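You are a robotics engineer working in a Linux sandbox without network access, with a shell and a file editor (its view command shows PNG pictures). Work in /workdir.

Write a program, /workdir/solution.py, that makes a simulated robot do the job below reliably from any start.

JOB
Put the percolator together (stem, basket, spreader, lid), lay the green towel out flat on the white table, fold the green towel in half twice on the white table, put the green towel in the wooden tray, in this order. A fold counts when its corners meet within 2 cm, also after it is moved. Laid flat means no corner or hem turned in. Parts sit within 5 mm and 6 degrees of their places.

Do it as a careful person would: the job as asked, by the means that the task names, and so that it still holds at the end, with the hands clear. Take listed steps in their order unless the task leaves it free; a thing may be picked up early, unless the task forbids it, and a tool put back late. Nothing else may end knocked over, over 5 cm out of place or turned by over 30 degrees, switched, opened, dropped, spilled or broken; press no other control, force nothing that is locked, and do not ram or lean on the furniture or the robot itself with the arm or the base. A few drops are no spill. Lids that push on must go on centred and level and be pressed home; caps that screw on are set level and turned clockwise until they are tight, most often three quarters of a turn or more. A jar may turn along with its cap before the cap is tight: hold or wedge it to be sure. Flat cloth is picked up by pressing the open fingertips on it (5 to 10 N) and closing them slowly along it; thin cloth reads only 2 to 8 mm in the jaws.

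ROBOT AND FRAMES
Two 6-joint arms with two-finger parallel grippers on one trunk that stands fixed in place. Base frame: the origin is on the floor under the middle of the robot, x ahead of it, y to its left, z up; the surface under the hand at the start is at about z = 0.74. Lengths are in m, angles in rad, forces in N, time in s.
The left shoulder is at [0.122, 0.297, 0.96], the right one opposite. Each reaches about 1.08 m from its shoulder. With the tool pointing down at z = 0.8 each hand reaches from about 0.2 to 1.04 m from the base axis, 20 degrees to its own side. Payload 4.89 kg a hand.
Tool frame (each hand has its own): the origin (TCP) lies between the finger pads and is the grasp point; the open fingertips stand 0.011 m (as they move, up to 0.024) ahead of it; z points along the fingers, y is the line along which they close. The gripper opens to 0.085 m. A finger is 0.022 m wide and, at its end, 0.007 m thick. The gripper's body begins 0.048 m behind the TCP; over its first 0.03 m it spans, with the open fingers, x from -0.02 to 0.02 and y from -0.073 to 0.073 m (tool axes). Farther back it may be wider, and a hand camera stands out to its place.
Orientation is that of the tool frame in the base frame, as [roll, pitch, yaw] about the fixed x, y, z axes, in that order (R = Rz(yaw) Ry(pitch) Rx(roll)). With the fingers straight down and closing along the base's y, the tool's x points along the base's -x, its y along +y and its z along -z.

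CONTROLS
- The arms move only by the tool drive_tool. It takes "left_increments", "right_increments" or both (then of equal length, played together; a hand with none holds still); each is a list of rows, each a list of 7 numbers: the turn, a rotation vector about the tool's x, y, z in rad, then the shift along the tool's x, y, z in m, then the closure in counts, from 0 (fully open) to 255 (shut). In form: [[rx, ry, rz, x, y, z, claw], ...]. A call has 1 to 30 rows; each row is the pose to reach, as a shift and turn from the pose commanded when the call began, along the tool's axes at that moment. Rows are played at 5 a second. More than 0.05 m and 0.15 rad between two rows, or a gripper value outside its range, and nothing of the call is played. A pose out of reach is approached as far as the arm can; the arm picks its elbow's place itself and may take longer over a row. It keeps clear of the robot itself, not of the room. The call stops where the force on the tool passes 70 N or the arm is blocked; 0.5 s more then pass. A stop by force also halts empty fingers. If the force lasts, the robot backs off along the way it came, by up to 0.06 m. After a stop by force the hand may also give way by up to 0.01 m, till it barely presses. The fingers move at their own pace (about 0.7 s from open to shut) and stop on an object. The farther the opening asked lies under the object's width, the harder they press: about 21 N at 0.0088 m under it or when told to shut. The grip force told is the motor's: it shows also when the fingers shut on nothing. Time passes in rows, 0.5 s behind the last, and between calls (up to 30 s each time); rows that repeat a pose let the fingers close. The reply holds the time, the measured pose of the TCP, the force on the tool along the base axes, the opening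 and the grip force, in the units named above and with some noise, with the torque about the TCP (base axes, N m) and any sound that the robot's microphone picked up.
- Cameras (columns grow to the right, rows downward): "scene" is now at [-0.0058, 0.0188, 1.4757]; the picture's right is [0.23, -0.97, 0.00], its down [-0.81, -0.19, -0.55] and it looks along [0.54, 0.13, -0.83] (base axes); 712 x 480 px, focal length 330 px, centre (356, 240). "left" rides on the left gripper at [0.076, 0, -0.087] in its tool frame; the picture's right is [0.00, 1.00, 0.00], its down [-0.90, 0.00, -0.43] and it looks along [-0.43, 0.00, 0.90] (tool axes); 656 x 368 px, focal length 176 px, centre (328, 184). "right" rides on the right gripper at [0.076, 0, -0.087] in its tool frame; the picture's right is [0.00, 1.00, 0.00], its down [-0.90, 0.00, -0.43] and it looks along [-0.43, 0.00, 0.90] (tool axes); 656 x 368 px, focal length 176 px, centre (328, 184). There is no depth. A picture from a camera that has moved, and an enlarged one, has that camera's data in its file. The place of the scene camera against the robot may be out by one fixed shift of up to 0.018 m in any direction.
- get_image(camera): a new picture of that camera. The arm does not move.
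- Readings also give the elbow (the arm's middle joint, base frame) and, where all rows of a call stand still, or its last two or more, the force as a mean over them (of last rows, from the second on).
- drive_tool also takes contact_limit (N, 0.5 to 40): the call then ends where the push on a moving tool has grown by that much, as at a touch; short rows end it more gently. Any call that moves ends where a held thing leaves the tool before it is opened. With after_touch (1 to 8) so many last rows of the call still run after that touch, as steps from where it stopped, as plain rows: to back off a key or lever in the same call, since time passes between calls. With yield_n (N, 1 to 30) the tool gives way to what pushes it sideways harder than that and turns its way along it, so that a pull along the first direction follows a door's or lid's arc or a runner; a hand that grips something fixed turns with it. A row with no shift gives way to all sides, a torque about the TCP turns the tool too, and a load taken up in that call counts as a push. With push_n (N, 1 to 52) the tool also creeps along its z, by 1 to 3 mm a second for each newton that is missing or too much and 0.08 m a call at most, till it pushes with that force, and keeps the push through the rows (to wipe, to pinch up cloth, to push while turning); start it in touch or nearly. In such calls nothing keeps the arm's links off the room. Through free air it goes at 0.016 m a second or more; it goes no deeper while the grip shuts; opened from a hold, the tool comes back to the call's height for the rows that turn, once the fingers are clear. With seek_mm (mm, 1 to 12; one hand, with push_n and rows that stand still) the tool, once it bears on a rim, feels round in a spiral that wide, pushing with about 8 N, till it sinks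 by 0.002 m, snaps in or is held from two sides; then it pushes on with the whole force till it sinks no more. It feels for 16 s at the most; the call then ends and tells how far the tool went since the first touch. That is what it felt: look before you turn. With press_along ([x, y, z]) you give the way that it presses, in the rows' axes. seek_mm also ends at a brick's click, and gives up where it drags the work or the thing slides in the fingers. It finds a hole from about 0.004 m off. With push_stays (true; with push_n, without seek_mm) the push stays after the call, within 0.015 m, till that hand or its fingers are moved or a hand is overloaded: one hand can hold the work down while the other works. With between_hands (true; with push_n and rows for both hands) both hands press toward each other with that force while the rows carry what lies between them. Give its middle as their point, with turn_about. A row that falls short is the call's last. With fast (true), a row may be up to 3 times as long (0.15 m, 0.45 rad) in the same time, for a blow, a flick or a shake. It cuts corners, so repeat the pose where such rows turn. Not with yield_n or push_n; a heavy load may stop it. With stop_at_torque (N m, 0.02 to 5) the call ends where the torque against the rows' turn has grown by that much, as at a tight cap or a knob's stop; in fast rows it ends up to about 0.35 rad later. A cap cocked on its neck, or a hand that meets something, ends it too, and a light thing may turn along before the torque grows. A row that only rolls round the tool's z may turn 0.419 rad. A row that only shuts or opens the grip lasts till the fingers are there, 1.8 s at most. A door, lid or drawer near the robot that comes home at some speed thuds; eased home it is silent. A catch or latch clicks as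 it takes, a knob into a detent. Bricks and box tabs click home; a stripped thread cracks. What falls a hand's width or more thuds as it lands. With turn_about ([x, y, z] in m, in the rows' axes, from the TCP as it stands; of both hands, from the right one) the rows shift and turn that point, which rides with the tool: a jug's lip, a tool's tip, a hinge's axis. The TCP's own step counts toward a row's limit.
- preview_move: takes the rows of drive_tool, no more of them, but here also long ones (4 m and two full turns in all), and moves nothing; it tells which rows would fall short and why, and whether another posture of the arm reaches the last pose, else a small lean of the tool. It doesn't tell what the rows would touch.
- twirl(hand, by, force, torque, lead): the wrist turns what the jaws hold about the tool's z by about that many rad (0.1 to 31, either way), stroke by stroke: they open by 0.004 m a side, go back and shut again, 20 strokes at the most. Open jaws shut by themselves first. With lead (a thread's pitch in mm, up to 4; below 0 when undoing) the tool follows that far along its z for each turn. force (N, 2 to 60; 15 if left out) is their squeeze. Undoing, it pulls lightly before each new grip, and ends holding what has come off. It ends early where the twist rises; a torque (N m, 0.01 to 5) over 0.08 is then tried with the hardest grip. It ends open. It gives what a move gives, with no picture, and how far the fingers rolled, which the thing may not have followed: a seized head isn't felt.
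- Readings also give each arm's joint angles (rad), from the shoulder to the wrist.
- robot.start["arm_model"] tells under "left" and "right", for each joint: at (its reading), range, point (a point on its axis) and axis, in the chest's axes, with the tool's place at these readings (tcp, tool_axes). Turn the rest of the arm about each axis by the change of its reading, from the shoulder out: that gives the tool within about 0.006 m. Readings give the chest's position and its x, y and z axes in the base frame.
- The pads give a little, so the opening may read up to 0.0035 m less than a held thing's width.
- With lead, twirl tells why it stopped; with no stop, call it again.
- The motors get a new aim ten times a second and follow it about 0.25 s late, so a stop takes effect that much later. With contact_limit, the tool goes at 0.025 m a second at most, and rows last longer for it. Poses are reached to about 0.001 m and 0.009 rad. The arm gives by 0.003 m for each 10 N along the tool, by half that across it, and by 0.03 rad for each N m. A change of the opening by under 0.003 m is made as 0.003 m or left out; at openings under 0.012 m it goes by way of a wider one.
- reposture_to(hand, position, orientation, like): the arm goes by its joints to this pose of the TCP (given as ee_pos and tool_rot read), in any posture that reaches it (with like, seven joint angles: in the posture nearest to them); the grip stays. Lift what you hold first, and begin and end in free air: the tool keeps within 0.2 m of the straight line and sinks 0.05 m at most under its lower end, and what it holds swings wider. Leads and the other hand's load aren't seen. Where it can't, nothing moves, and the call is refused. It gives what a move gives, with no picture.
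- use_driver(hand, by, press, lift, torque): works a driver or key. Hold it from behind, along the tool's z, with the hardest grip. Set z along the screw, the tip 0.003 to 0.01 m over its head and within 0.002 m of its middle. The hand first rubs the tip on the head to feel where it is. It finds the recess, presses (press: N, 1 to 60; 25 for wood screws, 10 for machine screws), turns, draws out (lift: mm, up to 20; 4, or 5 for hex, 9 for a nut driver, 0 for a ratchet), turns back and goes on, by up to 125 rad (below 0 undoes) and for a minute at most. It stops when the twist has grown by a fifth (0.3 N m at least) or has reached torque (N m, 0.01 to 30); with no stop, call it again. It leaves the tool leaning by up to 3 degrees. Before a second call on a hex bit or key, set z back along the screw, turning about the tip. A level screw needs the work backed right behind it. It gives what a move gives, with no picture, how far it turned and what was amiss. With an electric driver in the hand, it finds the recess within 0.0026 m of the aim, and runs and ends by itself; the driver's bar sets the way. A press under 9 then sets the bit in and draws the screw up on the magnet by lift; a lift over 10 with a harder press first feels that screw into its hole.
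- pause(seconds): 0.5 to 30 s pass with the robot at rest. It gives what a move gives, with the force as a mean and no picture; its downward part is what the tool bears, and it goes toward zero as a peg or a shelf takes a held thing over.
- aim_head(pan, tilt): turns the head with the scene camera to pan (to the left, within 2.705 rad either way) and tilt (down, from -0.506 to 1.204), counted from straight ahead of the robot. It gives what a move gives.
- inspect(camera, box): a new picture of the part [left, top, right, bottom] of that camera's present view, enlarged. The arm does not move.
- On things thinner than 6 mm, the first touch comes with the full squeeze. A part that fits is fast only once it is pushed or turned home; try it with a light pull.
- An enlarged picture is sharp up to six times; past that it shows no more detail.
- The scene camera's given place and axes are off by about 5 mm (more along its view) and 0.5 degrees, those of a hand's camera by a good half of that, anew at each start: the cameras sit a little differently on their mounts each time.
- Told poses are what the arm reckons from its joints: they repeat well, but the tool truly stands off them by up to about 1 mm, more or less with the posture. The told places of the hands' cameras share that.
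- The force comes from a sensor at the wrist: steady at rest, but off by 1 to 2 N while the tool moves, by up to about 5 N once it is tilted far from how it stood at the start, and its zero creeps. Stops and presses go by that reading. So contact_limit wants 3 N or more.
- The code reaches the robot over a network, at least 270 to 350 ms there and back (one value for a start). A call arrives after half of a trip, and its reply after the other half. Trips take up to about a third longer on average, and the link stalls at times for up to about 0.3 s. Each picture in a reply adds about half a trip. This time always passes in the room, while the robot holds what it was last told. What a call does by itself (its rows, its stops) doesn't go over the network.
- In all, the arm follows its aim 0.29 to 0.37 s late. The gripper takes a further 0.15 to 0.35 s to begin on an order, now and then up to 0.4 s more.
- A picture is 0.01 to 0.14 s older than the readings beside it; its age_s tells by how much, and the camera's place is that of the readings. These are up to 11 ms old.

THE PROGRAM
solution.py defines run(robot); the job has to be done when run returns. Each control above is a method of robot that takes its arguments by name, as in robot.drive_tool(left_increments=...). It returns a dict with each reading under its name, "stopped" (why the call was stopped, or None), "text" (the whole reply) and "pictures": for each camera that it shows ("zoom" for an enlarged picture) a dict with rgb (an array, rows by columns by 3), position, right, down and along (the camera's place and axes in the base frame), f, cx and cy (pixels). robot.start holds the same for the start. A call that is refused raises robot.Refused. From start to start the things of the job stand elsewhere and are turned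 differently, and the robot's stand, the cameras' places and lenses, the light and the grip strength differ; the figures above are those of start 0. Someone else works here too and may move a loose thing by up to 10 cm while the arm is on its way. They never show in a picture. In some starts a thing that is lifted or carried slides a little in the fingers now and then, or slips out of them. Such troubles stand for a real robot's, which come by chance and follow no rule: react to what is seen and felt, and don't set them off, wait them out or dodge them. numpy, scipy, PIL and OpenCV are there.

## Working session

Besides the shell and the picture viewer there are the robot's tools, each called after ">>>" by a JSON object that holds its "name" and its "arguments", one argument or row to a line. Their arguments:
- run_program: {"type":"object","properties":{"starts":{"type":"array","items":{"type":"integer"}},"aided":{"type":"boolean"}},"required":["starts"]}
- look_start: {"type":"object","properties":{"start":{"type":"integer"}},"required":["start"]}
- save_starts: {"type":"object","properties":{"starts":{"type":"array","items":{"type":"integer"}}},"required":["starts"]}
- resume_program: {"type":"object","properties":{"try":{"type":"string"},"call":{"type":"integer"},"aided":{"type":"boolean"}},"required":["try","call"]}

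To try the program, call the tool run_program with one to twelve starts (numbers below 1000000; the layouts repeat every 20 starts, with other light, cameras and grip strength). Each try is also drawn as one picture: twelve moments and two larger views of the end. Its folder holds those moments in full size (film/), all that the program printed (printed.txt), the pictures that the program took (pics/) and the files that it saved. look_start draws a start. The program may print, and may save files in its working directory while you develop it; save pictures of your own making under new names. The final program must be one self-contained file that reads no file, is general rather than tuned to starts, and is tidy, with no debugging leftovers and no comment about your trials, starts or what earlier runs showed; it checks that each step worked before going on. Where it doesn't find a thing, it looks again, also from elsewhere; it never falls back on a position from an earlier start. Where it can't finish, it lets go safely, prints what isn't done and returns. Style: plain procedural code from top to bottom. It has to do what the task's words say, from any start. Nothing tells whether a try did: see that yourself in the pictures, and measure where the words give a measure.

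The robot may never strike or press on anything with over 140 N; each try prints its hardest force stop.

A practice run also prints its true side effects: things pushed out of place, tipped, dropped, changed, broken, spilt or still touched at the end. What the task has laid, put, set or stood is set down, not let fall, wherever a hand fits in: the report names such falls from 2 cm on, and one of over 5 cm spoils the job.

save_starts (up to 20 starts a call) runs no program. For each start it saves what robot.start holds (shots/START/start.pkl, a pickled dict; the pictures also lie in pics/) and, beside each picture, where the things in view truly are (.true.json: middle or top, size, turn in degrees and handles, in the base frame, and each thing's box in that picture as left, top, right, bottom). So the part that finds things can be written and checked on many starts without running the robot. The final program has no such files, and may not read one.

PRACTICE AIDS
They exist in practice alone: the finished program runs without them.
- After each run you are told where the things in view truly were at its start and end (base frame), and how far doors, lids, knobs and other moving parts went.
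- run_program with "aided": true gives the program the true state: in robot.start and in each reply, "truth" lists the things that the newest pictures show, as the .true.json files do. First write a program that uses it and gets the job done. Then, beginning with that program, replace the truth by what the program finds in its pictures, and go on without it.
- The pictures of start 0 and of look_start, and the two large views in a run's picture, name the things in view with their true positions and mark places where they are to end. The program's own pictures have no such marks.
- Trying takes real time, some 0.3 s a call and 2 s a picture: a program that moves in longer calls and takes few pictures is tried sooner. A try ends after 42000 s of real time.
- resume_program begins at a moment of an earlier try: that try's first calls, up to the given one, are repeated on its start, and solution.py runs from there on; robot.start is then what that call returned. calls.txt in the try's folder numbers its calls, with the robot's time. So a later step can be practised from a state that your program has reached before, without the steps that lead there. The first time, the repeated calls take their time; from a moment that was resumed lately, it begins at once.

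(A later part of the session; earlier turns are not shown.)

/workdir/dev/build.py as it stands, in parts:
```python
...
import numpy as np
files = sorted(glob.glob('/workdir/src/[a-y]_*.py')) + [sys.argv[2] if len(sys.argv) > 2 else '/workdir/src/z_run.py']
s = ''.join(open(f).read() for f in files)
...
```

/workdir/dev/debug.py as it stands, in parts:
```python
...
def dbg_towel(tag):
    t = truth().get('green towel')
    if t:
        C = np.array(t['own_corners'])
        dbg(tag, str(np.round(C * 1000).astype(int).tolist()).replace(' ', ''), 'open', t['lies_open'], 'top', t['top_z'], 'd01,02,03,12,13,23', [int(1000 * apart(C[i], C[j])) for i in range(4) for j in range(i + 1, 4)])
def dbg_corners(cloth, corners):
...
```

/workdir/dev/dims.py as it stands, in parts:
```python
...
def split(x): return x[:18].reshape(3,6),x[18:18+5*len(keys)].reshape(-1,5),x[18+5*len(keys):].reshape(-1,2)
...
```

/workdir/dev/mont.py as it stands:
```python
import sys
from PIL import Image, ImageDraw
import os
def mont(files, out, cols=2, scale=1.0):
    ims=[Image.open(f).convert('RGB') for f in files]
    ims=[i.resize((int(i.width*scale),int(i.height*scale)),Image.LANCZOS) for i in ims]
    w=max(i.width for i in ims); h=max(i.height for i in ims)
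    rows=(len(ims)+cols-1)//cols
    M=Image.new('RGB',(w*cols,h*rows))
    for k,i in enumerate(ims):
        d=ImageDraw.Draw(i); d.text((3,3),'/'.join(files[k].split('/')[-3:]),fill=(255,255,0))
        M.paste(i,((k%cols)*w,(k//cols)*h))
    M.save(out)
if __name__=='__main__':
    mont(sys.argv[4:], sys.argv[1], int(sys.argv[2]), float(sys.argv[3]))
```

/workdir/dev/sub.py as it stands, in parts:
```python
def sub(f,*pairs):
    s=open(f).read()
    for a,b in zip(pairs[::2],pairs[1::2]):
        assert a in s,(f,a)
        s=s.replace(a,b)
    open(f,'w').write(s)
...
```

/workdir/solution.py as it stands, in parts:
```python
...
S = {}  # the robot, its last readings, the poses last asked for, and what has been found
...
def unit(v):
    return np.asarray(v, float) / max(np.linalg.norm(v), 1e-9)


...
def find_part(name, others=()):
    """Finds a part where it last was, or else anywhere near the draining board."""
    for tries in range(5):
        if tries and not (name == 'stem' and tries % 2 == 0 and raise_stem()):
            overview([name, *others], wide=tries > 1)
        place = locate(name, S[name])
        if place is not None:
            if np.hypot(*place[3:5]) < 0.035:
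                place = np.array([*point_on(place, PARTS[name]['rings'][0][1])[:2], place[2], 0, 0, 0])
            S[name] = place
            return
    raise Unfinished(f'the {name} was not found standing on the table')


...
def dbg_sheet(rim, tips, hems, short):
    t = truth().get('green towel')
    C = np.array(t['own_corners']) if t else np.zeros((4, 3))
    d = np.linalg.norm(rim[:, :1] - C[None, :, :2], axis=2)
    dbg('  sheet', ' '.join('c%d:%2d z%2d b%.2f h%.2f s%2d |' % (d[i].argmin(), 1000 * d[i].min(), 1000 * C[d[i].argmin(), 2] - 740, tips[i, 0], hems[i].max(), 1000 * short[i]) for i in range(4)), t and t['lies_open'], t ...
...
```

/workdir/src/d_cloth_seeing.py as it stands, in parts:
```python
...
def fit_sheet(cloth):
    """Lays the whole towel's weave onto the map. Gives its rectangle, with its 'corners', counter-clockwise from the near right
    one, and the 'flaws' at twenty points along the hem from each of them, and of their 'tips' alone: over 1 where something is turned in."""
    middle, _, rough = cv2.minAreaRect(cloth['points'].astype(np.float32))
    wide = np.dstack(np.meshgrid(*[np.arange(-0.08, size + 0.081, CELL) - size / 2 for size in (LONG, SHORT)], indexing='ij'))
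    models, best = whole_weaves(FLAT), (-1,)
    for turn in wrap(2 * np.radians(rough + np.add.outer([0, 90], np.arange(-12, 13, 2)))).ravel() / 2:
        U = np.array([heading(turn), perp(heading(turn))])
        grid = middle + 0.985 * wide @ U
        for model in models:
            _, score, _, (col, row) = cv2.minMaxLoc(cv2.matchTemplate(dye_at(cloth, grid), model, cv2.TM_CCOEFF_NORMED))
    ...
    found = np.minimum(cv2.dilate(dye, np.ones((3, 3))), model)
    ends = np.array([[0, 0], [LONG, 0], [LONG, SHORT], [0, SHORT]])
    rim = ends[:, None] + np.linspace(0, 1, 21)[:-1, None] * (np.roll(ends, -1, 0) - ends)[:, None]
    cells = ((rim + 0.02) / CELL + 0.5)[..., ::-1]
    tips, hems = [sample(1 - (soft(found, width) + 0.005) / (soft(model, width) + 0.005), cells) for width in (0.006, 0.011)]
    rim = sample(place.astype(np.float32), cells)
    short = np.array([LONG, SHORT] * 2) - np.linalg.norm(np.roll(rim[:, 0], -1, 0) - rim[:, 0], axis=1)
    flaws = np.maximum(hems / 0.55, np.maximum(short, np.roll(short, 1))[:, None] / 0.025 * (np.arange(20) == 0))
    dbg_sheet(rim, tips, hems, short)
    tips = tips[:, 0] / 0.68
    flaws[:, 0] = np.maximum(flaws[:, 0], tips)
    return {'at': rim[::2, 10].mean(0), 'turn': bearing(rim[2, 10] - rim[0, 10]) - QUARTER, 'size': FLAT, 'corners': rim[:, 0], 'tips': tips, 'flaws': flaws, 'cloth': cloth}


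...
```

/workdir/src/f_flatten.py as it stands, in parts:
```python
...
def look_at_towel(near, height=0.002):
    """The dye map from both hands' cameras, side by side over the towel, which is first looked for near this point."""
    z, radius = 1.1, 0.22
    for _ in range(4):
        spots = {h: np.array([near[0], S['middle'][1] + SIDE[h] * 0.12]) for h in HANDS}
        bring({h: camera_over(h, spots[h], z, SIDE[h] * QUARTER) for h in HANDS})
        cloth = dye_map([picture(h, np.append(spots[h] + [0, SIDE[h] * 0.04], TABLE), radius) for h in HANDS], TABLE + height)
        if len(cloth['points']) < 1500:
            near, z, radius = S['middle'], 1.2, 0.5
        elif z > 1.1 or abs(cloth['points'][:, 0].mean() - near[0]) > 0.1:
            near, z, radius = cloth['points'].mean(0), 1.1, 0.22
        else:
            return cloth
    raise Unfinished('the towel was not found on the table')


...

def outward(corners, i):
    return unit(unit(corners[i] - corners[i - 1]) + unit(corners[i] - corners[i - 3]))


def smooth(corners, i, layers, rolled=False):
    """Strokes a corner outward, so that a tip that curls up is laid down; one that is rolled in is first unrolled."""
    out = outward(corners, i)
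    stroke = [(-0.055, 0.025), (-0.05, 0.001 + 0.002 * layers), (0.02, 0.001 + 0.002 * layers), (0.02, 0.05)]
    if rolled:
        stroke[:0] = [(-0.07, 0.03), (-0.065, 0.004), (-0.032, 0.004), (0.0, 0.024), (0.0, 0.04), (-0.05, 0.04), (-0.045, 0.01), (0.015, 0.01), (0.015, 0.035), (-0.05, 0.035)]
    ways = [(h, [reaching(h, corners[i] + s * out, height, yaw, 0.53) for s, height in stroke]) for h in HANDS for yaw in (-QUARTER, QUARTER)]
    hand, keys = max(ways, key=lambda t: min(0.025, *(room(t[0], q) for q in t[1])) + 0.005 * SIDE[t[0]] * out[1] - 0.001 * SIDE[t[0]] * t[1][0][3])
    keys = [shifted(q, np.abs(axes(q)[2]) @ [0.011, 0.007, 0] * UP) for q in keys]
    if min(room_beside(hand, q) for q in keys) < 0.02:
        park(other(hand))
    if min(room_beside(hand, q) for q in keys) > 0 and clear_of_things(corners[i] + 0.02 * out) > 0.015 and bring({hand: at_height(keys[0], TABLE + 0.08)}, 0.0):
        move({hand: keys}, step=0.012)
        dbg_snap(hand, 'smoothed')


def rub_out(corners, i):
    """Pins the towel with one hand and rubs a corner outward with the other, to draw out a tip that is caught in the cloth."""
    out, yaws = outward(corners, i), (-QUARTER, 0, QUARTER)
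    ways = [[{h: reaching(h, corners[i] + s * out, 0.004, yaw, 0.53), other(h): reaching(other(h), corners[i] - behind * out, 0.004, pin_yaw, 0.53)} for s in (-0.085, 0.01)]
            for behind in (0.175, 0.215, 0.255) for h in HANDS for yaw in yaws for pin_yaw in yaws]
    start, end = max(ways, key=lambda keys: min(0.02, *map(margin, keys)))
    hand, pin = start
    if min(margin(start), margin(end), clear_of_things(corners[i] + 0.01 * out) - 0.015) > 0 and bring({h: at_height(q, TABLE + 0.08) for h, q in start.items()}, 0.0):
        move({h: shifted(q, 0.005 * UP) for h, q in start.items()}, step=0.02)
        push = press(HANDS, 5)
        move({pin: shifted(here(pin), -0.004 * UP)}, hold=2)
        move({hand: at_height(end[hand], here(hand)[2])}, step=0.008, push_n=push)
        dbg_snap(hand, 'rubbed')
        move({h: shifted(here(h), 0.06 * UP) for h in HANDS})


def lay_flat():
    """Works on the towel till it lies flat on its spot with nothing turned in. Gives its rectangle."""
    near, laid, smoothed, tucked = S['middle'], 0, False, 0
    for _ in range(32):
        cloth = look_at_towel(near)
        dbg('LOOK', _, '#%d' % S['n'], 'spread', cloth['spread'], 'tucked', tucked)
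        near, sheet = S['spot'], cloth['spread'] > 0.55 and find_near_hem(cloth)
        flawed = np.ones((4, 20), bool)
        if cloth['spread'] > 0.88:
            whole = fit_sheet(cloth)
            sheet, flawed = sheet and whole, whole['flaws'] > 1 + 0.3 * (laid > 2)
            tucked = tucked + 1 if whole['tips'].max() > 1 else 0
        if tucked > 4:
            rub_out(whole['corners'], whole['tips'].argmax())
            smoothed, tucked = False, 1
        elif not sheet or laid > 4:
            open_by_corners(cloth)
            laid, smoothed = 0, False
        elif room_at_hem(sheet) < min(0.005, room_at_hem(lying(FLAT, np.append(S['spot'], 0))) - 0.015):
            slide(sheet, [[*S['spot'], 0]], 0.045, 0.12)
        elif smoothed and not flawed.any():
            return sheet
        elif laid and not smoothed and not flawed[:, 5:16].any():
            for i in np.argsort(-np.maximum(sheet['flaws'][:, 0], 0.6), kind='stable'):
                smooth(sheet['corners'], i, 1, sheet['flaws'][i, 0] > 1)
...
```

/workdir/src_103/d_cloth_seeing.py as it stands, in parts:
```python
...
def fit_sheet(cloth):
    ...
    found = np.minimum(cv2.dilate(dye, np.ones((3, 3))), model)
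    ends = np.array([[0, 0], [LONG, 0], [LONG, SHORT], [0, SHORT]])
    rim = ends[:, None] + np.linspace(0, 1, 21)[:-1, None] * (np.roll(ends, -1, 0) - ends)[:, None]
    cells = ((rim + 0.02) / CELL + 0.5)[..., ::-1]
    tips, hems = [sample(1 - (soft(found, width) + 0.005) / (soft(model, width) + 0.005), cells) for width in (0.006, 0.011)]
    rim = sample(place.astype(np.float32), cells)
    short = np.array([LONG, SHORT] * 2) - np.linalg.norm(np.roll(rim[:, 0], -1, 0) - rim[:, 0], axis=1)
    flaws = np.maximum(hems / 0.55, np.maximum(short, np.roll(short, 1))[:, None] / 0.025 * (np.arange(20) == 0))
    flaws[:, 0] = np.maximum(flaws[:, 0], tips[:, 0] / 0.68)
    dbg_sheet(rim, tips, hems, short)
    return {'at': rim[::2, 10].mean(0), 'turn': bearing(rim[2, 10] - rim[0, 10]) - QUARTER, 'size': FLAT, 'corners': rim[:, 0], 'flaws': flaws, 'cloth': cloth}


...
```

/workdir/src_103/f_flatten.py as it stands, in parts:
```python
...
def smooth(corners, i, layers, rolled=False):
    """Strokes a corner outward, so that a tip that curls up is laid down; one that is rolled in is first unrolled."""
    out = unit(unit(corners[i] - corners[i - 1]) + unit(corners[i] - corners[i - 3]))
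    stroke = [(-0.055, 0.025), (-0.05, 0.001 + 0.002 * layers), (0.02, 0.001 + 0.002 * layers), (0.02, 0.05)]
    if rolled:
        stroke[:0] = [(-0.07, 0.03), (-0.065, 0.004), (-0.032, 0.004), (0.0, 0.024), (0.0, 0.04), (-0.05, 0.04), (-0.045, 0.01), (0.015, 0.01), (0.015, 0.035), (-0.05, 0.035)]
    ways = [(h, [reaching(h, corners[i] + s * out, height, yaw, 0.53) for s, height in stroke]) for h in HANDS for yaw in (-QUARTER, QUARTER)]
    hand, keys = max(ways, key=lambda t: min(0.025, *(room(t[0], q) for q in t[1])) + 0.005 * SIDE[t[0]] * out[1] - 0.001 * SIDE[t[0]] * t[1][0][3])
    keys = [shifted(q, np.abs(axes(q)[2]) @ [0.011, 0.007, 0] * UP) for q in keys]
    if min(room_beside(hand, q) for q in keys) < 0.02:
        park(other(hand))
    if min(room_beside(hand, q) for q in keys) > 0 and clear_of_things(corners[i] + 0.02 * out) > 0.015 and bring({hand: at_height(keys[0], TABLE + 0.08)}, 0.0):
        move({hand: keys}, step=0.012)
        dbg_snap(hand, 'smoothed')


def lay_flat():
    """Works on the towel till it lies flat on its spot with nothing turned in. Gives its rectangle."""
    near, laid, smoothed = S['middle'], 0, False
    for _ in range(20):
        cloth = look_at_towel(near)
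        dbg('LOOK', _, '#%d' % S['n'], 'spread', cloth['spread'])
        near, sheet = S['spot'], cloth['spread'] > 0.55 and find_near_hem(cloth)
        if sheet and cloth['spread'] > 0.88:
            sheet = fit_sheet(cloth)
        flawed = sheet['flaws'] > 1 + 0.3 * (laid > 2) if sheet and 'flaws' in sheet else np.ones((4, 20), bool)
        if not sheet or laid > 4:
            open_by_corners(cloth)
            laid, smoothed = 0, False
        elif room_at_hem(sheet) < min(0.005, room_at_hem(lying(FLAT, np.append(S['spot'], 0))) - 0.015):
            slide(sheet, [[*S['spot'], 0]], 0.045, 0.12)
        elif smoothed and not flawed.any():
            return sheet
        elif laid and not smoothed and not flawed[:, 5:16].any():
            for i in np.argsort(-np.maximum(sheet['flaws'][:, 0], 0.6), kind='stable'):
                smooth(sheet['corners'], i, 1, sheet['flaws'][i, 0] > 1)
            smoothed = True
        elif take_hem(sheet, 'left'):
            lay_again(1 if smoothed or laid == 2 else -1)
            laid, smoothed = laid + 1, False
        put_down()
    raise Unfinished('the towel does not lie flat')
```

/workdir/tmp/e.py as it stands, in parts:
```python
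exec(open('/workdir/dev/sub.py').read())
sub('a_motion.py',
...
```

```bash
cd /workdir; cut -c1-150 runs/110_*/log.txt | grep -v "fallen?" | head -40; grep -v "stopped\|press" runs/111_*/log.txt | sed 's/d01,02,03,12,13,23//' | cut -c1-190 | head -60;  python3 dev/mont.py tmp/a.png 5 0.42 runs/111_*/peek*
```

```text
 11  241/16   overview basket [0.4745 0.4615] 1.096
 11  241/16   overview spreader [0.3645 0.4655] 1.017
 11  241/16   overview lid [0.3685 0.3015] 0.779
 11  241/16   overview stem [0.6605 0.4795] 0.386
 27  297/98   fallen #12 [0.7555 0.3318 0.7821] [0.8329 0.3539 0.7549] 0.742
 29  300/101   fallen #13 [0.7556 0.3314 0.7816] [0.8329 0.3537 0.7543] 0.750
 29  300/102   raise -2.863 0.350 0.250 0.025 0.023 [ 0.7694  0.3184  0.8379 -1.7345  0.179   1.2861] [0.7635 0.3145 0.74  ]
 33  313/113     peek01 rod [[568,231,741],[503,134,741],[671,44,741],[637,223,741]] open 0.310 top 0.806 d01,02,03,12,13,23 (116 213 69 190 160 182)
 34  317/118   stopped: stopped in row 13 (left hand): the held thing left the tool; the commanded pose is now the measured one (0.102 0.791 (-0.800 -
 53  380/207   fallen #22 [0.75   0.5535 0.7848] [0.8177 0.5959 0.7556] 0.705
 55  383/209   fallen #23 [0.7498 0.5539 0.7839] [0.8174 0.5962 0.7545] 0.674
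 55  383/211   raise -2.583 -0.250 0.250 -0.039 0.022 [ 0.8353  0.3399  0.7703 -2.746   0.1559  0.3357] [0.7635 0.3145 0.74  ]
 55  383/211 raised False
 57  390/217   seen stem #24 [0.6589 0.4788 0.7547 0.2291 0.3366] 0.205 err [-127.9  -87.9   49.2] tilt 22.2/109
 59  393/220   seen stem #25 [ 0.6567  0.476   0.7505 -0.0211  0.0601] 0.250 err [-144.7 -106.3   49.4] tilt 3.6/109
 67  406/232   overview basket [0.4745 0.4615] 1.091
 67  406/232   overview spreader [0.3645 0.4655] 1.019
 67  406/232   overview lid [0.3705 0.3035] 0.786
 67  406/232   overview stem [0.5665 0.4795] 0.383
 69  410/236   seen stem #30 [0.5692 0.478  0.7517 0.0154 0.2227] 0.250 err [-229.9  -94.6   49.2] tilt 12.6/109
 71  414/239   seen stem #31 [ 0.565   0.4779  0.7513 -0.0317  0.2023] 0.239 err [-236.9  -95.8   49. ] tilt 11.6/109
 87  469/319   fallen #39 [0.749  0.554  0.7829] [0.8178 0.5956 0.7553] 0.689
 89  472/322   fallen #40 [0.7499 0.5534 0.7845] [0.8176 0.5957 0.7551] 0.644
 89  472/323   raise -2.590 -0.250 0.250 -0.039 0.022 [ 0.8355  0.34    0.7703 -2.7474  0.146   0.3314] [0.7635 0.3145 0.74  ]
103  499/348   overview basket [0.4745 0.4615] 1.098
103  499/348   overview spreader [0.3645 0.4655] 1.024
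103  499/348   overview lid [0.3705 0.3015] 0.793
103  499/348   overview stem [0.5685 0.4795] 0.392
105  506/354   seen stem #48 [0.5668 0.4768 0.7464 0.1344 0.057 ] 0.227 err [-224.9 -105.7   44.7] tilt 8.3/109
107  509/357   seen stem #49 [ 0.5663  0.4767  0.7493 -0.066  -0.1783] 0.307 err [-237.8 -120.2   47.2] tilt 10.8/109
121  533/380   overview basket [0.4745 0.4615] 1.090
121  533/380   overview spreader [0.3645 0.4655] 1.015
121  533/380   overview lid [0.3705 0.3015] 0.787
121  533/380   overview stem [0.6585 0.4795] 0.393
123  540/386   seen stem #57 [ 0.6595  0.4759  0.7493 -0.0183 -0.0414] 0.261 err [-141.6 -112.6   48.2] tilt 2.6/109
125  544/390   seen stem #58 [ 0.6587  0.4767  0.7453 -0.0348 -0.0827] 0.273 err [-143.4 -114.5   44. ] tilt 5.1/109
141  599/469   fallen #66 [0.7502 0.5526 0.786 ] [0.8179 0.5949 0.7569] 0.705
143  602/472   fallen #67 [0.7499 0.5542 0.7832] [0.8174 0.5965 0.7535] 0.742
143  602/474   raise -2.583 -0.250 0.250 -0.039 0.022 [ 0.8353  0.3399  0.7703 -2.7459  0.1567  0.3361] [0.7635 0.3145 0.74  ]
157  629/499   overview basket [0.4745 0.4615] 1.096
  6  777/6   sheet c3: 5 z 1 b0.36 h0.20 s 9 | c2: 9 z 1 b0.00 h0.02 s 4 | c1: 3 z 1 b0.01 h0.66 s38 | c0:38 z23 b0.97 h0.93 s34 | 0.960 0.768
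 13  795/56     peek01 rubbed [[573,285,762],[959,287,741],[973,-6,741],[529,22,741]] open 0.910 top 0.770  (386 495 267 293 505 444)
 18  804/71   sheet c3: 6 z 1 b0.25 h0.15 s12 | c2: 9 z 1 b0.00 h0.04 s 3 | c1: 2 z 1 b0.02 h0.61 s41 | c0:32 z29 b0.97 h0.92 s27 | 0.940 0.770
 18  804/71 STATE #5 [[570,294,769],[955,291,741],[961,-3,741],[512,23,741]] open 0.940 top 0.770  (386 491 278 294 517 449)
 18  804/71 rub {'left': array([ 0.5709,  0.2818,  0.7683, -1.5708,  0.    ,  0.    ]), 'right': array([ 0.7643,  0.2738,  0.7665, -1.5708,  0.2779,  0.2737])} 0.026 0.026
 24  821/109 rubbed (7.500 -0.600 11.000) (-7.700 -3.000 15.000) 0.767
 25  821/111     peek02 rub [[544,301,741],[949,296,741],[951,2,741],[505,28,741]] open 0.930 top 0.758  (405 505 275 294 518 446)
 26  824/120 rubbed (18.800 0.600 7.300) (-14.600 -2.500 15.700) 0.766
 27  824/122     peek03 rub [[520,296,741],[935,302,742],[942,8,741],[497,27,741]] open 0.910 top 0.759  (415 510 269 294 517 445)
 28  826/130 rubbed (37.800 0.100 3.500) (-33.600 -3.900 18.800) 0.766
 29  826/132     peek04 rub [[497,297,741],[910,314,741],[925,20,741],[481,29,741]] open 0.890 top 0.759  (413 509 268 294 515 444)
 34  835/145   sheet c3: 6 z 1 b0.51 h0.30 s15 | c2: 8 z 1 b0.00 h0.02 s 3 | c1: 2 z 1 b0.02 h0.44 s37 | c0:18 z15 b0.94 h0.80 s28 | 0.930 0.756
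 34  835/145 STATE #10 [[492,302,755],[894,321,741],[914,28,741],[467,27,741]] open 0.930 top 0.756  (402 503 276 293 518 447)
 34  835/145 rub {'left': array([0.4871, 0.2681, 0.7683, 1.5708, 0.    , 0.    ]), 'right': array([0.4782, 0.0683, 0.7683, 0.    , 0.    , 0.    ])} 0.025 0.029
 39  847/177 rubbed (-0.100 -6.000 10.200) (-3.600 -1.200 22.500) 0.765
 40  847/179     peek05 rub [[488,315,755],[896,321,741],[903,27,741],[474,28,741]] open 0.930 top 0.759  (408 505 287 294 513 429)
 41  850/189 rubbed (-0.800 -10.900 11.000) (-1.300 6.300 20.900) 0.766
 42  850/191     peek06 rub [[475,326,751],[898,321,741],[894,27,741],[477,32,741]] open 0.930 top 0.754  (423 514 294 294 510 417)
 43  852/200 rubbed (-2.200 -4.200 8.300) (-1.700 3.600 20.800) 0.764
 44  852/202     peek07 rub [[487,304,757],[896,322,741],[899,29,741],[475,31,741]] open 0.930 top 0.758  (409 495 273 293 511 424)
 49  859/213   sheet c3: 8 z 1 b0.21 h0.14 s31 | c2: 8 z 1 b0.00 h0.02 s 3 | c1: 3 z 1 b0.03 h0.39 s29 | c0:19 z17 b0.97 h0.89 s25 | 0.940 0.758
 49  859/213 STATE #15 [[487,304,757],[896,322,741],[899,29,741],[471,29,741]] open 0.940 top 0.758  (409 495 275 293 516 428)
 49  859/213 rub {'left': array([ 0.5021,  0.2937,  0.7683, -1.5708,  0.    ,  0.    ]), 'right': array([ 0.6978,  0.2977,  0.7675, -1.5708,  0.1727,  0.1943])} 0.026 0.028
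 57  880/271 rubbed (10.200 -0.700 8.300) (-5.900 -1.800 15.100) 0.766
 58  880/273     peek08 rub [[455,309,755],[888,329,741],[901,34,741],[469,29,741]] open 0.930 top 0.756  (433 524 280 295 515 432)
 59  882/281 rubbed (5.500 -1.100 7.800) (-5.500 -2.300 14.900) 0.765
 60  882/283     peek09 rub [[446,305,741],[887,330,741],[902,35,741],[468,28,741]] open 0.940 top 0.755  (441 529 277 295 516 434)
 61  884/293 rubbed (3.500 0.000 6.600) (-3.900 -1.300 14.900) 0.764
 62  884/295     peek10 rub [[460,300,741],[891,328,741],[903,34,741],[460,35,741]] open 0.940 top 0.755  (431 516 265 294 521 443)
 67  893/308   sheet c3: 7 z 1 b0.24 h0.17 s17 | c2: 8 z 1 b0.00 h0.03 s 1 | c1: 3 z 1 b0.03 h0.38 s28 | c0:16 z 1 b0.57 h0.52 s22 | 0.940 0.755
 67  893/308 STATE #20 [[460,300,741],[891,328,741],[903,34,741],[460,35,741]] open 0.940 top 0.755  (431 516 265 294 521 443)
 67  893/308 real time 309
```

View /workdir/tmp/a.png

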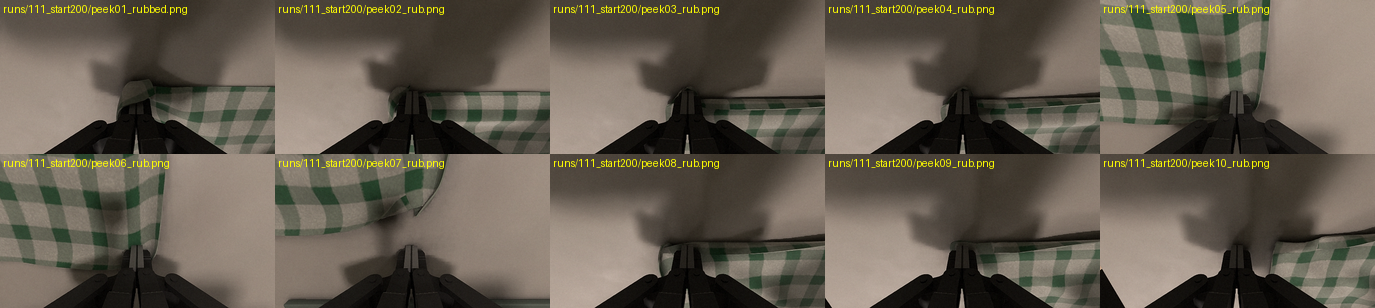

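```bash
cd /workdir; python3 - <<'EOF'
import glob,re
n=0; ev=[]; seen=set()
for f in sorted(glob.glob('runs/*/log.txt')):
    L=open(f).read().splitlines()
    if not any('overview pot' in l for l in L): continue
    if not any(' grip stem' in l for l in L): continue
    st=f.split('start')[1].split('/')[0]; seen.add(st)
    n+=1; part=None; e=[]
    for l in L:
        m=re.search(r' grip (stem|basket|spreader|lid) ',l)
        if m: part=m[1]
        if 'DONE lid' in l: break
        if 'left the tool' in l: e.append(part+':'+l.split()[0]+'r'+re.search(r'row (\d+)',l)[1])
    done=any('DONE lid' in l for l in L)
    if e or not done: ev.append((f.split('/')[1],e,done))
print(n,len(seen))
for e in ev: print(*e)
EOF
```

```text
104 101
040_start0 [] False
040_start18 [] False
040_start6 [] False
061_start40 ['stem:48r8'] False
061_start41 ['stem:58r6'] False
061_start42 ['stem:46r6'] False
061_start50 ['basket:67r4'] True
080_start64 ['stem:46r10'] True
080_start65 ['lid:109r5'] True
080_start67 ['stem:46r10', 'basket:101r5'] True
091_start100 [] False
091_start105 ['lid:107r5'] True
092_start114 ['stem:46r7', 'spreader:110r6', 'lid:151r5'] True
092_start120 ['basket:66r2'] True
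097_start140 ['stem:46r10'] True
097_start158 ['stem:46r6'] True
098_start173 ['basket:67r6'] True
099_start181 ['lid:106r2'] True
105_start239 ['stem:46r11'] False
```

```bash
cd /workdir; cp src/f_flatten.py tmp/f_flatten_with_rub.py; cd src && python3 - <<'EOF'
exec(open('/workdir/dev/sub.py').read())
import re
s=open('f_flatten.py').read()
s=s[:s.index('def rub_out')]+s[s.index('def lay_flat'):]
open('f_flatten.py','w').write(s)
sub('f_flatten.py','''def outward(corners, i):
    return unit(unit(corners[i] - corners[i - 1]) + unit(corners[i] - corners[i - 3]))


''','','    out = outward(corners, i)\n','    out = unit(unit(corners[i] - corners[i - 1]) + unit(corners[i] - corners[i - 3]))\n',
"near, laid, smoothed, tucked = S['middle'], 0, False, 0","near, laid, smoothed = S['middle'], 0, False",", 'tucked', tucked)",")",
'''        flawed = np.ones((4, 20), bool)
        if cloth['spread'] > 0.88:
            whole = fit_sheet(cloth)
            sheet, flawed = sheet and whole, whole['flaws'] > 1 + 0.3 * (laid > 2)
            tucked = tucked + 1 if whole['tips'].max() > 1 else 0
        if tucked > 4:
            rub_out(whole['corners'], whole['tips'].argmax())
            smoothed, tucked = False, 1
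        elif not sheet or laid > 4:
''','''        if sheet and cloth['spread'] > 0.88:
            sheet = fit_sheet(cloth)
        flawed = sheet['flaws'] > 1 + 0.3 * (laid > 2) if sheet and 'flaws' in sheet else np.ones((4, 20), bool)
        if not sheet or laid > 4:
''')
sub('d_cloth_seeing.py','''    dbg_sheet(rim, tips, hems, short)
    tips = tips[:, 0] / 0.68
    flaws[:, 0] = np.maximum(flaws[:, 0], tips)
''','''    flaws[:, 0] = np.maximum(flaws[:, 0], tips[:, 0] / 0.68)
    dbg_sheet(rim, tips, hems, short)
''',"""'tips': tips, 'flaws': flaws, 'cloth': cloth}""","""'flaws': flaws, 'cloth': cloth}""",
""", and of their 'tips' alone: over""",""": over""")
sub('z_run.py','range(4)','range(5)')
EOF
cd /workdir; python3 dev/build.py final; cat tmp/t8.py | head -30; timeout 500 python3 tmp/t8.py 2>&1 | tail -5; cp solution.py tmp/final_112.py; rm -rf src_112; cp -r src src_112
```

```text
1961 lines
unused: []
exec(open('/workdir/dev/fake.py').read())
dbg=dbg_snap=dbg_pinched=lambda *a:None
for s in range(20):
    fake(s); sheet=lying(FLAT,np.append(S['spot'],0)); o=[]
    for hand in HANDS:
        for d in (0,0.02):
            _,there,back=hem_taking(sheet,hand,d)
            o.append((round(1000*room_for(there+back)),round(1000*min(margin({h:q for h,(q,_) in st.items()}) for st in there+back))))
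    print(s,o)
15 [(45, -8), (45, -8), (45, -8), (46, -8)]
16 [(45, -8), (44, -8), (45, -8), (46, -8)]
17 [(45, -8), (44, -8), (45, -8), (46, -8)]
18 [(47, -8), (47, -8), (45, -8), (45, -8)]
19 [(47, -8), (47, -8), (45, -8), (45, -8)]
```

>>> {"name": "run_program", "arguments": {
  "starts": [240,241,242,243,244,245,246,247,249,251,254,256]
}}

```text
start 240: the program ran to its end; ended at 823 s after 336 calls; force stops 0; side effects: none; picture: runs/112_start240/film.png
truly, at the start (base frame, m): pump stem middle [0.611, 0.65, 0.811], turned 152.0 degrees; coffee basket middle [0.445, 0.648, 0.769], turned 88.0 degrees; spreader disc middle [0.333, 0.6, 0.757], turned -102.0 degrees; percolator lid middle [0.339, 0.403, 0.765], turned -118.0 degrees; green towel middle [0.541, 0.255, 0.757], its own corners [[0.518, 0.381, 0.741], [0.453, 0.284, 0.741], [0.621, 0.194, 0.741], [0.587, 0.373, 0.741]], 31% lying open; white table top [0.675, 0.145, 0.74], turned -90.0 degrees; linen tray top [0.554, -0.25, 0.745], turned -73.0 degrees; percolator pot middle [0.546, 0.485, 0.814], turned -90.0 degrees; wooden tray middle [0.554, -0.25, 0.754], turned -73.0 degrees; draining board middle [0.475, 0.545, 0.744], turned -90.0 degrees
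truly, at the end (base frame, m): pump stem middle [0.536, 0.485, 0.815], turned 152.0 degrees; coffee basket middle [0.535, 0.485, 0.833], turned 89.0 degrees; spreader disc middle [0.535, 0.485, 0.861], turned -102.0 degrees; percolator lid middle [0.536, 0.486, 0.89], turned -117.0 degrees; green towel middle [0.561, -0.243, 0.749], its own corners [[0.436, -0.211, 0.756], [0.435, -0.207, 0.75], [0.436, -0.21, 0.747], [0.436, -0.212, 0.746]], 26% lying open; white table top [0.675, 0.145, 0.74], turned -90.0 degrees; linen tray top [0.554, -0.25, 0.745], turned -73.0 degrees; percolator pot middle [0.546, 0.485, 0.814], turned -90.0 degrees; draining board middle [0.475, 0.545, 0.744], turned -90.0 degrees; wooden tray middle [0.554, -0.25, 0.754], turned -73.0 degrees
The job is done.

start 241: the program ran to its end; ended at 975 s after 379 calls; force stops 0; side effects: none; picture: runs/112_start241/film.png
truly, at the start (base frame, m): pump stem middle [0.67, 0.492, 0.808], turned -123.0 degrees; coffee basket middle [0.478, 0.463, 0.769], turned -90.0 degrees; spreader disc middle [0.357, 0.5, 0.757], turned -170.0 degrees; percolator lid middle [0.368, 0.299, 0.767], turned -168.0 degrees; green towel middle [0.541, 0.105, 0.757], its own corners [[0.518, 0.231, 0.741], [0.453, 0.134, 0.741], [0.621, 0.044, 0.741], [0.587, 0.223, 0.741]], 31% lying open; white table top [0.675, -0.005, 0.74], turned -90.0 degrees; linen tray top [0.532, -0.443, 0.745], turned -90.0 degrees; percolator pot middle [0.546, 0.335, 0.814], turned -90.0 degrees; draining board middle [0.475, 0.395, 0.744], turned -90.0 degrees
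truly, at the end (base frame, m): pump stem middle [0.534, 0.334, 0.815], turned -114.0 degrees; coffee basket middle [0.535, 0.334, 0.833], turned -91.0 degrees; spreader disc middle [0.535, 0.334, 0.861], turned 180.0 degrees; percolator lid middle [0.533, 0.334, 0.89], turned -168.0 degrees; green towel middle [0.539, -0.439, 0.75], its own corners [[0.43, -0.371, 0.754], [0.431, -0.367, 0.748], [0.433, -0.367, 0.746], [0.429, -0.376, 0.746]], 25% lying open; white table top [0.675, -0.005, 0.74], turned -90.0 degrees; linen tray top [0.532, -0.443, 0.745], turned -90.0 degrees; percolator pot middle [0.544, 0.334, 0.814], turned -91.0 degrees; draining board middle [0.475, 0.395, 0.744], turned -90.0 degrees; wooden tray middle [0.532, -0.443, 0.754], turned -90.0 degrees
The job is done.

start 242: the program ran to its end; ended at 1132 s after 436 calls; force stops 0; side effects: none; picture: runs/112_start242/film.png
truly, at the start (base frame, m): pump stem middle [0.648, 0.604, 0.811], turned -35.0 degrees; coffee basket middle [0.478, 0.563, 0.769], turned -90.0 degrees; spreader disc middle [0.361, 0.549, 0.757], turned 91.0 degrees; percolator lid middle [0.33, 0.403, 0.767], turned 21.0 degrees; green towel middle [0.541, 0.205, 0.757], its own corners [[0.518, 0.331, 0.741], [0.453, 0.234, 0.741], [0.621, 0.144, 0.741], [0.587, 0.323, 0.741]], 31% lying open; white table top [0.675, 0.095, 0.74], turned -90.0 degrees; linen tray top [0.498, -0.316, 0.745], turned -84.0 degrees; percolator pot middle [0.546, 0.435, 0.814], turned -90.0 degrees; draining board middle [0.475, 0.495, 0.744], turned -90.0 degrees
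truly, at the end (base frame, m): pump stem middle [0.535, 0.434, 0.815], turned -36.0 degrees; coffee basket middle [0.535, 0.434, 0.833], turned -90.0 degrees; spreader disc middle [0.535, 0.433, 0.861], turned 90.0 degrees; percolator lid middle [0.536, 0.435, 0.89], turned 21.0 degrees; green towel middle [0.499, -0.318, 0.749], its own corners [[0.385, -0.256, 0.749], [0.389, -0.258, 0.755], [0.378, -0.268, 0.747], [0.397, -0.277, 0.748]], 26% lying open; white table top [0.675, 0.095, 0.74], turned -90.0 degrees; linen tray top [0.498, -0.316, 0.745], turned -84.0 degrees; percolator pot middle [0.546, 0.435, 0.814], turned -90.0 degrees; draining board middle [0.475, 0.495, 0.744], turned -90.0 degrees; wooden tray middle [0.498, -0.316, 0.754], turned -84.0 degrees
The job is done.

start 243: the program ran to its end; ended at 902 s after 358 calls; force stops 0; side effects: none; picture: runs/112_start243/film.png
truly, at the start (base frame, m): pump stem middle [0.713, 0.704, 0.811], turned 17.0 degrees; coffee basket middle [0.579, 0.681, 0.769], turned -165.0 degrees; spreader disc middle [0.425, 0.707, 0.757], turned 50.0 degrees; percolator lid middle [0.468, 0.497, 0.767], turned 98.0 degrees; green towel middle [0.641, 0.305, 0.757], its own corners [[0.618, 0.431, 0.741], [0.553, 0.334, 0.741], [0.721, 0.244, 0.741], [0.687, 0.423, 0.741]], 31% lying open; white table top [0.775, 0.195, 0.74], turned -90.0 degrees; linen tray top [0.643, -0.222, 0.745], turned -116.0 degrees; percolator pot middle [0.646, 0.535, 0.814], turned -90.0 degrees; draining board middle [0.575, 0.595, 0.744], turned -90.0 degrees
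truly, at the end (base frame, m): pump stem middle [0.636, 0.534, 0.815], turned 17.0 degrees; coffee basket middle [0.636, 0.534, 0.833], turned -180.0 degrees; spreader disc middle [0.636, 0.534, 0.861], turned 45.0 degrees; percolator lid middle [0.636, 0.535, 0.89], turned 98.0 degrees; green towel middle [0.646, -0.223, 0.749], its own corners [[0.566, -0.122, 0.753], [0.569, -0.116, 0.753], [0.57, -0.117, 0.748], [0.57, -0.119, 0.746]], 26% lying open; white table top [0.775, 0.195, 0.74], turned -90.0 degrees; linen tray top [0.643, -0.222, 0.745], turned -116.0 degrees; percolator pot middle [0.646, 0.535, 0.814], turned -90.0 degrees; draining board middle [0.575, 0.595, 0.744], turned -90.0 degrees; wooden tray middle [0.643, -0.222, 0.754], turned -116.0 degrees
The job is done.

start 244: the program ran to its end; ended at 846 s after 336 calls; force stops 0; side effects: none; picture: runs/112_start244/film.png
truly, at the start (base frame, m): pump stem middle [0.718, 0.541, 0.811], turned 51.0 degrees; coffee basket middle [0.571, 0.498, 0.769], turned 19.0 degrees; spreader disc middle [0.436, 0.52, 0.757], turned -17.0 degrees; percolator lid middle [0.458, 0.327, 0.767], turned -175.0 degrees; green towel middle [0.641, 0.155, 0.757], its own corners [[0.618, 0.281, 0.741], [0.553, 0.184, 0.741], [0.721, 0.094, 0.741], [0.687, 0.273, 0.741]], 31% lying open; white table top [0.775, 0.045, 0.74], turned -90.0 degrees; linen tray top [0.597, -0.373, 0.745], turned -79.0 degrees; percolator pot middle [0.646, 0.385, 0.814], turned -90.0 degrees; draining board middle [0.575, 0.445, 0.744], turned -90.0 degrees; wooden tray middle [0.597, -0.373, 0.754], turned -79.0 degrees
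truly, at the end (base frame, m): pump stem middle [0.633, 0.385, 0.815], turned 51.0 degrees; coffee basket middle [0.633, 0.386, 0.833], turned 18.0 degrees; spreader disc middle [0.633, 0.385, 0.861], turned -17.0 degrees; percolator lid middle [0.635, 0.385, 0.89], turned -175.0 degrees; green towel middle [0.602, -0.368, 0.749], its own corners [[0.482, -0.323, 0.755], [0.485, -0.313, 0.752], [0.488, -0.314, 0.75], [0.481, -0.325, 0.746]], 26% lying open; white table top [0.775, 0.045, 0.74], turned -90.0 degrees; linen tray top [0.597, -0.373, 0.745], turned -79.0 degrees; percolator pot middle [0.646, 0.385, 0.814], turned -90.0 degrees; draining board middle [0.575, 0.445, 0.744], turned -90.0 degrees; wooden tray middle [0.597, -0.373, 0.754], turned -79.0 degrees
The job is done.

start 245: the program ran to its end; ended at 973 s after 383 calls; force stops 0; side effects: none; picture: runs/112_start245/film.png
truly, at the start (base frame, m): pump stem middle [0.697, 0.583, 0.811], turned 142.0 degrees; coffee basket middle [0.515, 0.569, 0.769], turned 16.0 degrees; spreader disc middle [0.402, 0.571, 0.757], turned 89.0 degrees; percolator lid middle [0.387, 0.401, 0.767], turned -47.0 degrees; green towel middle [0.591, 0.205, 0.757], its own corners [[0.568, 0.331, 0.741], [0.503, 0.234, 0.741], [0.671, 0.144, 0.741], [0.637, 0.323, 0.741]], 31% lying open; white table top [0.725, 0.095, 0.74], turned -90.0 degrees; linen tray top [0.601, -0.329, 0.745], turned -82.0 degrees; percolator pot middle [0.596, 0.435, 0.814], turned -90.0 degrees; draining board middle [0.525, 0.495, 0.744], turned -90.0 degrees; wooden tray middle [0.601, -0.329, 0.754], turned -82.0 degrees
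truly, at the end (base frame, m): pump stem middle [0.585, 0.434, 0.815], turned 139.0 degrees; coffee basket middle [0.585, 0.434, 0.833], turned 15.0 degrees; spreader disc middle [0.586, 0.434, 0.861], turned 89.0 degrees; percolator lid middle [0.586, 0.435, 0.89], turned -47.0 degrees; green towel middle [0.606, -0.326, 0.752], its own corners [[0.493, -0.27, 0.747], [0.493, -0.274, 0.746], [0.491, -0.276, 0.752], [0.49, -0.268, 0.752]], 24% lying open; white table top [0.725, 0.095, 0.74], turned -90.0 degrees; linen tray top [0.601, -0.329, 0.745], turned -82.0 degrees; percolator pot middle [0.596, 0.435, 0.814], turned -90.0 degrees; draining board middle [0.525, 0.495, 0.744], turned -90.0 degrees; wooden tray middle [0.601, -0.329, 0.754], turned -82.0 degrees
The job is done.

start 246: the program ran to its end; ended at 849 s after 334 calls; force stops 0; side effects: none; picture: runs/112_start246/film.png
truly, at the start (base frame, m): pump stem middle [0.697, 0.618, 0.811], turned -133.0 degrees; coffee basket middle [0.531, 0.682, 0.767], turned 149.0 degrees; spreader disc middle [0.408, 0.672, 0.757], turned -102.0 degrees; percolator lid middle [0.372, 0.437, 0.765], turned -134.0 degrees; green towel middle [0.591, 0.255, 0.757], its own corners [[0.567, 0.382, 0.741], [0.503, 0.284, 0.741], [0.671, 0.194, 0.741], [0.637, 0.373, 0.741]], 31% lying open; white table top [0.725, 0.145, 0.74], turned -90.0 degrees; linen tray top [0.528, -0.253, 0.745], turned -115.0 degrees; percolator pot middle [0.595, 0.485, 0.814], turned -90.0 degrees; draining board middle [0.525, 0.545, 0.744], turned -90.0 degrees; wooden tray middle [0.528, -0.253, 0.754], turned -115.0 degrees
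truly, at the end (base frame, m): pump stem middle [0.584, 0.484, 0.815], turned -134.0 degrees; coffee basket middle [0.584, 0.484, 0.833], turned 149.0 degrees; spreader disc middle [0.584, 0.483, 0.861], turned -100.0 degrees; percolator lid middle [0.585, 0.486, 0.89], turned -134.0 degrees; green towel middle [0.534, -0.254, 0.749], its own corners [[0.458, -0.15, 0.753], [0.461, -0.145, 0.75], [0.46, -0.148, 0.749], [0.458, -0.151, 0.747]], 26% lying open; white table top [0.725, 0.145, 0.74], turned -90.0 degrees; linen tray top [0.528, -0.253, 0.745], turned -115.0 degrees; percolator pot middle [0.595, 0.485, 0.814], turned -90.0 degrees; draining board middle [0.525, 0.545, 0.744], turned -90.0 degrees; wooden tray middle [0.528, -0.253, 0.754], turned -115.0 degrees
The job is done.

start 247: the program ran to its end; ended at 1044 s after 400 calls; force stops 0; side effects: none; picture: runs/112_start247/film.png
truly, at the start (base frame, m): pump stem middle [0.618, 0.629, 0.811], turned 64.0 degrees; coffee basket middle [0.478, 0.613, 0.769], turned -90.0 degrees; spreader disc middle [0.349, 0.668, 0.757], turned 135.0 degrees; percolator lid middle [0.344, 0.436, 0.767], turned 95.0 degrees; green towel middle [0.541, 0.255, 0.757], its own corners [[0.518, 0.381, 0.741], [0.453, 0.284, 0.741], [0.621, 0.194, 0.741], [0.587, 0.373, 0.741]], 31% lying open; white table top [0.675, 0.145, 0.74], turned -90.0 degrees; linen tray top [0.503, -0.29, 0.745], turned -83.0 degrees; percolator pot middle [0.546, 0.485, 0.814], turned -90.0 degrees; draining board middle [0.475, 0.545, 0.744], turned -90.0 degrees
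truly, at the end (base frame, m): pump stem middle [0.535, 0.484, 0.815], turned 65.0 degrees; coffee basket middle [0.534, 0.484, 0.833], turned -90.0 degrees; spreader disc middle [0.535, 0.484, 0.861], turned 135.0 degrees; percolator lid middle [0.536, 0.485, 0.89], turned 95.0 degrees; green towel middle [0.508, -0.297, 0.749], its own corners [[0.388, -0.245, 0.751], [0.391, -0.251, 0.752], [0.386, -0.25, 0.746], [0.39, -0.247, 0.749]], 26% lying open; white table top [0.675, 0.145, 0.74], turned -90.0 degrees; linen tray top [0.503, -0.29, 0.745], turned -83.0 degrees; percolator pot middle [0.546, 0.485, 0.814], turned -90.0 degrees; draining board middle [0.475, 0.545, 0.744], turned -90.0 degrees; wooden tray middle [0.503, -0.29, 0.754], turned -83.0 degrees
The job is done.

start 249: the program ran to its end; ended at 881 s after 356 calls; force stops 0; side effects: none; picture: runs/112_start249/film.png
truly, at the start (base frame, m): pump stem middle [0.684, 0.534, 0.811], turned 102.0 degrees; coffee basket middle [0.578, 0.513, 0.769], turned -90.0 degrees; spreader disc middle [0.442, 0.568, 0.757], turned -47.0 degrees; percolator lid middle [0.447, 0.302, 0.765], turned 103.0 degrees; green towel middle [0.641, 0.155, 0.757], its own corners [[0.618, 0.281, 0.741], [0.553, 0.184, 0.741], [0.721, 0.094, 0.741], [0.687, 0.273, 0.741]], 31% lying open; white table top [0.775, 0.045, 0.74], turned -90.0 degrees; linen tray top [0.638, -0.388, 0.745], turned -91.0 degrees; percolator pot middle [0.646, 0.385, 0.814], turned -90.0 degrees; draining board middle [0.575, 0.445, 0.744], turned -90.0 degrees; wooden tray middle [0.638, -0.388, 0.754], turned -91.0 degrees
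truly, at the end (base frame, m): pump stem middle [0.635, 0.384, 0.815], turned 102.0 degrees; coffee basket middle [0.634, 0.385, 0.833], turned -90.0 degrees; spreader disc middle [0.634, 0.385, 0.861], turned -46.0 degrees; percolator lid middle [0.635, 0.385, 0.89], turned 103.0 degrees; green towel middle [0.643, -0.386, 0.749], its own corners [[0.54, -0.317, 0.754], [0.537, -0.31, 0.748], [0.535, -0.314, 0.748], [0.535, -0.317, 0.746]], 25% lying open; white table top [0.775, 0.045, 0.74], turned -90.0 degrees; linen tray top [0.638, -0.388, 0.745], turned -91.0 degrees; percolator pot middle [0.646, 0.385, 0.814], turned -90.0 degrees; draining board middle [0.575, 0.445, 0.744], turned -90.0 degrees; wooden tray middle [0.638, -0.388, 0.754], turned -91.0 degrees
The job is done.

start 251: the program ran to its end; ended at 1185 s after 462 calls; force stops 0; side effects: none; picture: runs/112_start251/film.png
truly, at the start (base frame, m): pump stem middle [0.588, 0.564, 0.811], turned 146.0 degrees; coffee basket middle [0.442, 0.565, 0.769], turned -5.0 degrees; spreader disc middle [0.322, 0.584, 0.755], turned 170.0 degrees; percolator lid middle [0.329, 0.338, 0.767], turned 93.0 degrees; green towel middle [0.491, 0.155, 0.757], its own corners [[0.468, 0.281, 0.741], [0.403, 0.184, 0.741], [0.571, 0.094, 0.741], [0.537, 0.273, 0.741]], 31% lying open; white table top [0.625, 0.045, 0.74], turned -90.0 degrees; linen tray top [0.472, -0.373, 0.745], turned -105.0 degrees; percolator pot middle [0.496, 0.385, 0.814], turned -90.0 degrees; draining board middle [0.425, 0.445, 0.744], turned -90.0 degrees; wooden tray middle [0.472, -0.373, 0.754], turned -105.0 degrees
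truly, at the end (base frame, m): pump stem middle [0.485, 0.385, 0.815], turned 146.0 degrees; coffee basket middle [0.485, 0.385, 0.833], turned -3.0 degrees; spreader disc middle [0.484, 0.385, 0.861], turned 170.0 degrees; percolator lid middle [0.485, 0.385, 0.89], turned 93.0 degrees; green towel middle [0.477, -0.372, 0.749], its own corners [[0.382, -0.282, 0.751], [0.384, -0.287, 0.752], [0.381, -0.286, 0.746], [0.383, -0.284, 0.749]], 26% lying open; white table top [0.625, 0.045, 0.74], turned -90.0 degrees; linen tray top [0.472, -0.373, 0.745], turned -105.0 degrees; percolator pot middle [0.496, 0.385, 0.814], turned -90.0 degrees; draining board middle [0.425, 0.445, 0.744], turned -90.0 degrees; wooden tray middle [0.472, -0.373, 0.754], turned -105.0 degrees
The job is done.

start 254: the program ran to its end; ended at 867 s after 336 calls; force stops 0; side effects: none; picture: runs/112_start254/film.png
truly, at the start (base frame, m): pump stem middle [0.691, 0.512, 0.811], turned 75.0 degrees; coffee basket middle [0.517, 0.494, 0.769], turned 77.0 degrees; spreader disc middle [0.401, 0.433, 0.757], turned -105.0 degrees; percolator lid middle [0.39, 0.297, 0.767], turned -80.0 degrees; green towel middle [0.591, 0.105, 0.757], its own corners [[0.568, 0.231, 0.741], [0.503, 0.134, 0.741], [0.671, 0.044, 0.741], [0.637, 0.223, 0.741]], 31% lying open; white table top [0.725, -0.005, 0.74], turned -90.0 degrees; linen tray top [0.588, -0.411, 0.745], turned -77.0 degrees; percolator pot middle [0.596, 0.335, 0.814], turned -90.0 degrees; draining board middle [0.525, 0.395, 0.744], turned -90.0 degrees; wooden tray middle [0.588, -0.411, 0.754], turned -77.0 degrees
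truly, at the end (base frame, m): pump stem middle [0.587, 0.335, 0.815], turned 88.0 degrees; coffee basket middle [0.587, 0.336, 0.833], turned 91.0 degrees; spreader disc middle [0.588, 0.335, 0.861], turned -90.0 degrees; percolator lid middle [0.587, 0.334, 0.89], turned -80.0 degrees; green towel middle [0.591, -0.404, 0.749], its own corners [[0.468, -0.366, 0.758], [0.466, -0.362, 0.749], [0.47, -0.366, 0.748], [0.467, -0.367, 0.746]], 26% lying open; white table top [0.725, -0.005, 0.74], turned -90.0 degrees; linen tray top [0.588, -0.411, 0.745], turned -77.0 degrees; percolator pot middle [0.597, 0.334, 0.814], turned -91.0 degrees; draining board middle [0.525, 0.395, 0.744], turned -90.0 degrees; wooden tray middle [0.588, -0.411, 0.754], turned -77.0 degrees
The job is done.

start 256: the program ran to its end; ended at 821 s after 336 calls; force stops 0; side effects: none; picture: runs/112_start256/film.png
truly, at the start (base frame, m): pump stem middle [0.719, 0.608, 0.809], turned 80.0 degrees; coffee basket middle [0.535, 0.616, 0.769], turned -96.0 degrees; spreader disc middle [0.379, 0.624, 0.756], turned 160.0 degrees; percolator lid middle [0.416, 0.391, 0.767], turned -164.0 degrees; green towel middle [0.591, 0.205, 0.757], its own corners [[0.568, 0.331, 0.741], [0.503, 0.234, 0.741], [0.671, 0.144, 0.741], [0.637, 0.323, 0.741]], 31% lying open; white table top [0.725, 0.095, 0.74], turned -90.0 degrees; linen tray top [0.625, -0.33, 0.745], turned -101.0 degrees; percolator pot middle [0.596, 0.435, 0.814], turned -90.0 degrees; draining board middle [0.525, 0.495, 0.744], turned -90.0 degrees; wooden tray middle [0.625, -0.33, 0.754], turned -101.0 degrees
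truly, at the end (base frame, m): pump stem middle [0.586, 0.436, 0.815], turned 77.0 degrees; coffee basket middle [0.586, 0.436, 0.833], turned -93.0 degrees; spreader disc middle [0.586, 0.436, 0.861], turned 157.0 degrees; percolator lid middle [0.586, 0.435, 0.89], turned -164.0 degrees; green towel middle [0.634, -0.325, 0.749], its own corners [[0.54, -0.239, 0.752], [0.539, -0.236, 0.749], [0.538, -0.236, 0.748], [0.54, -0.24, 0.746]], 26% lying open; white table top [0.725, 0.095, 0.74], turned -90.0 degrees; linen tray top [0.625, -0.33, 0.745], turned -101.0 degrees; percolator pot middle [0.597, 0.435, 0.814], turned -92.0 degrees; draining board middle [0.525, 0.495, 0.744], turned -90.0 degrees; wooden tray middle [0.625, -0.33, 0.754], turned -101.0 degrees
The job is done.
```

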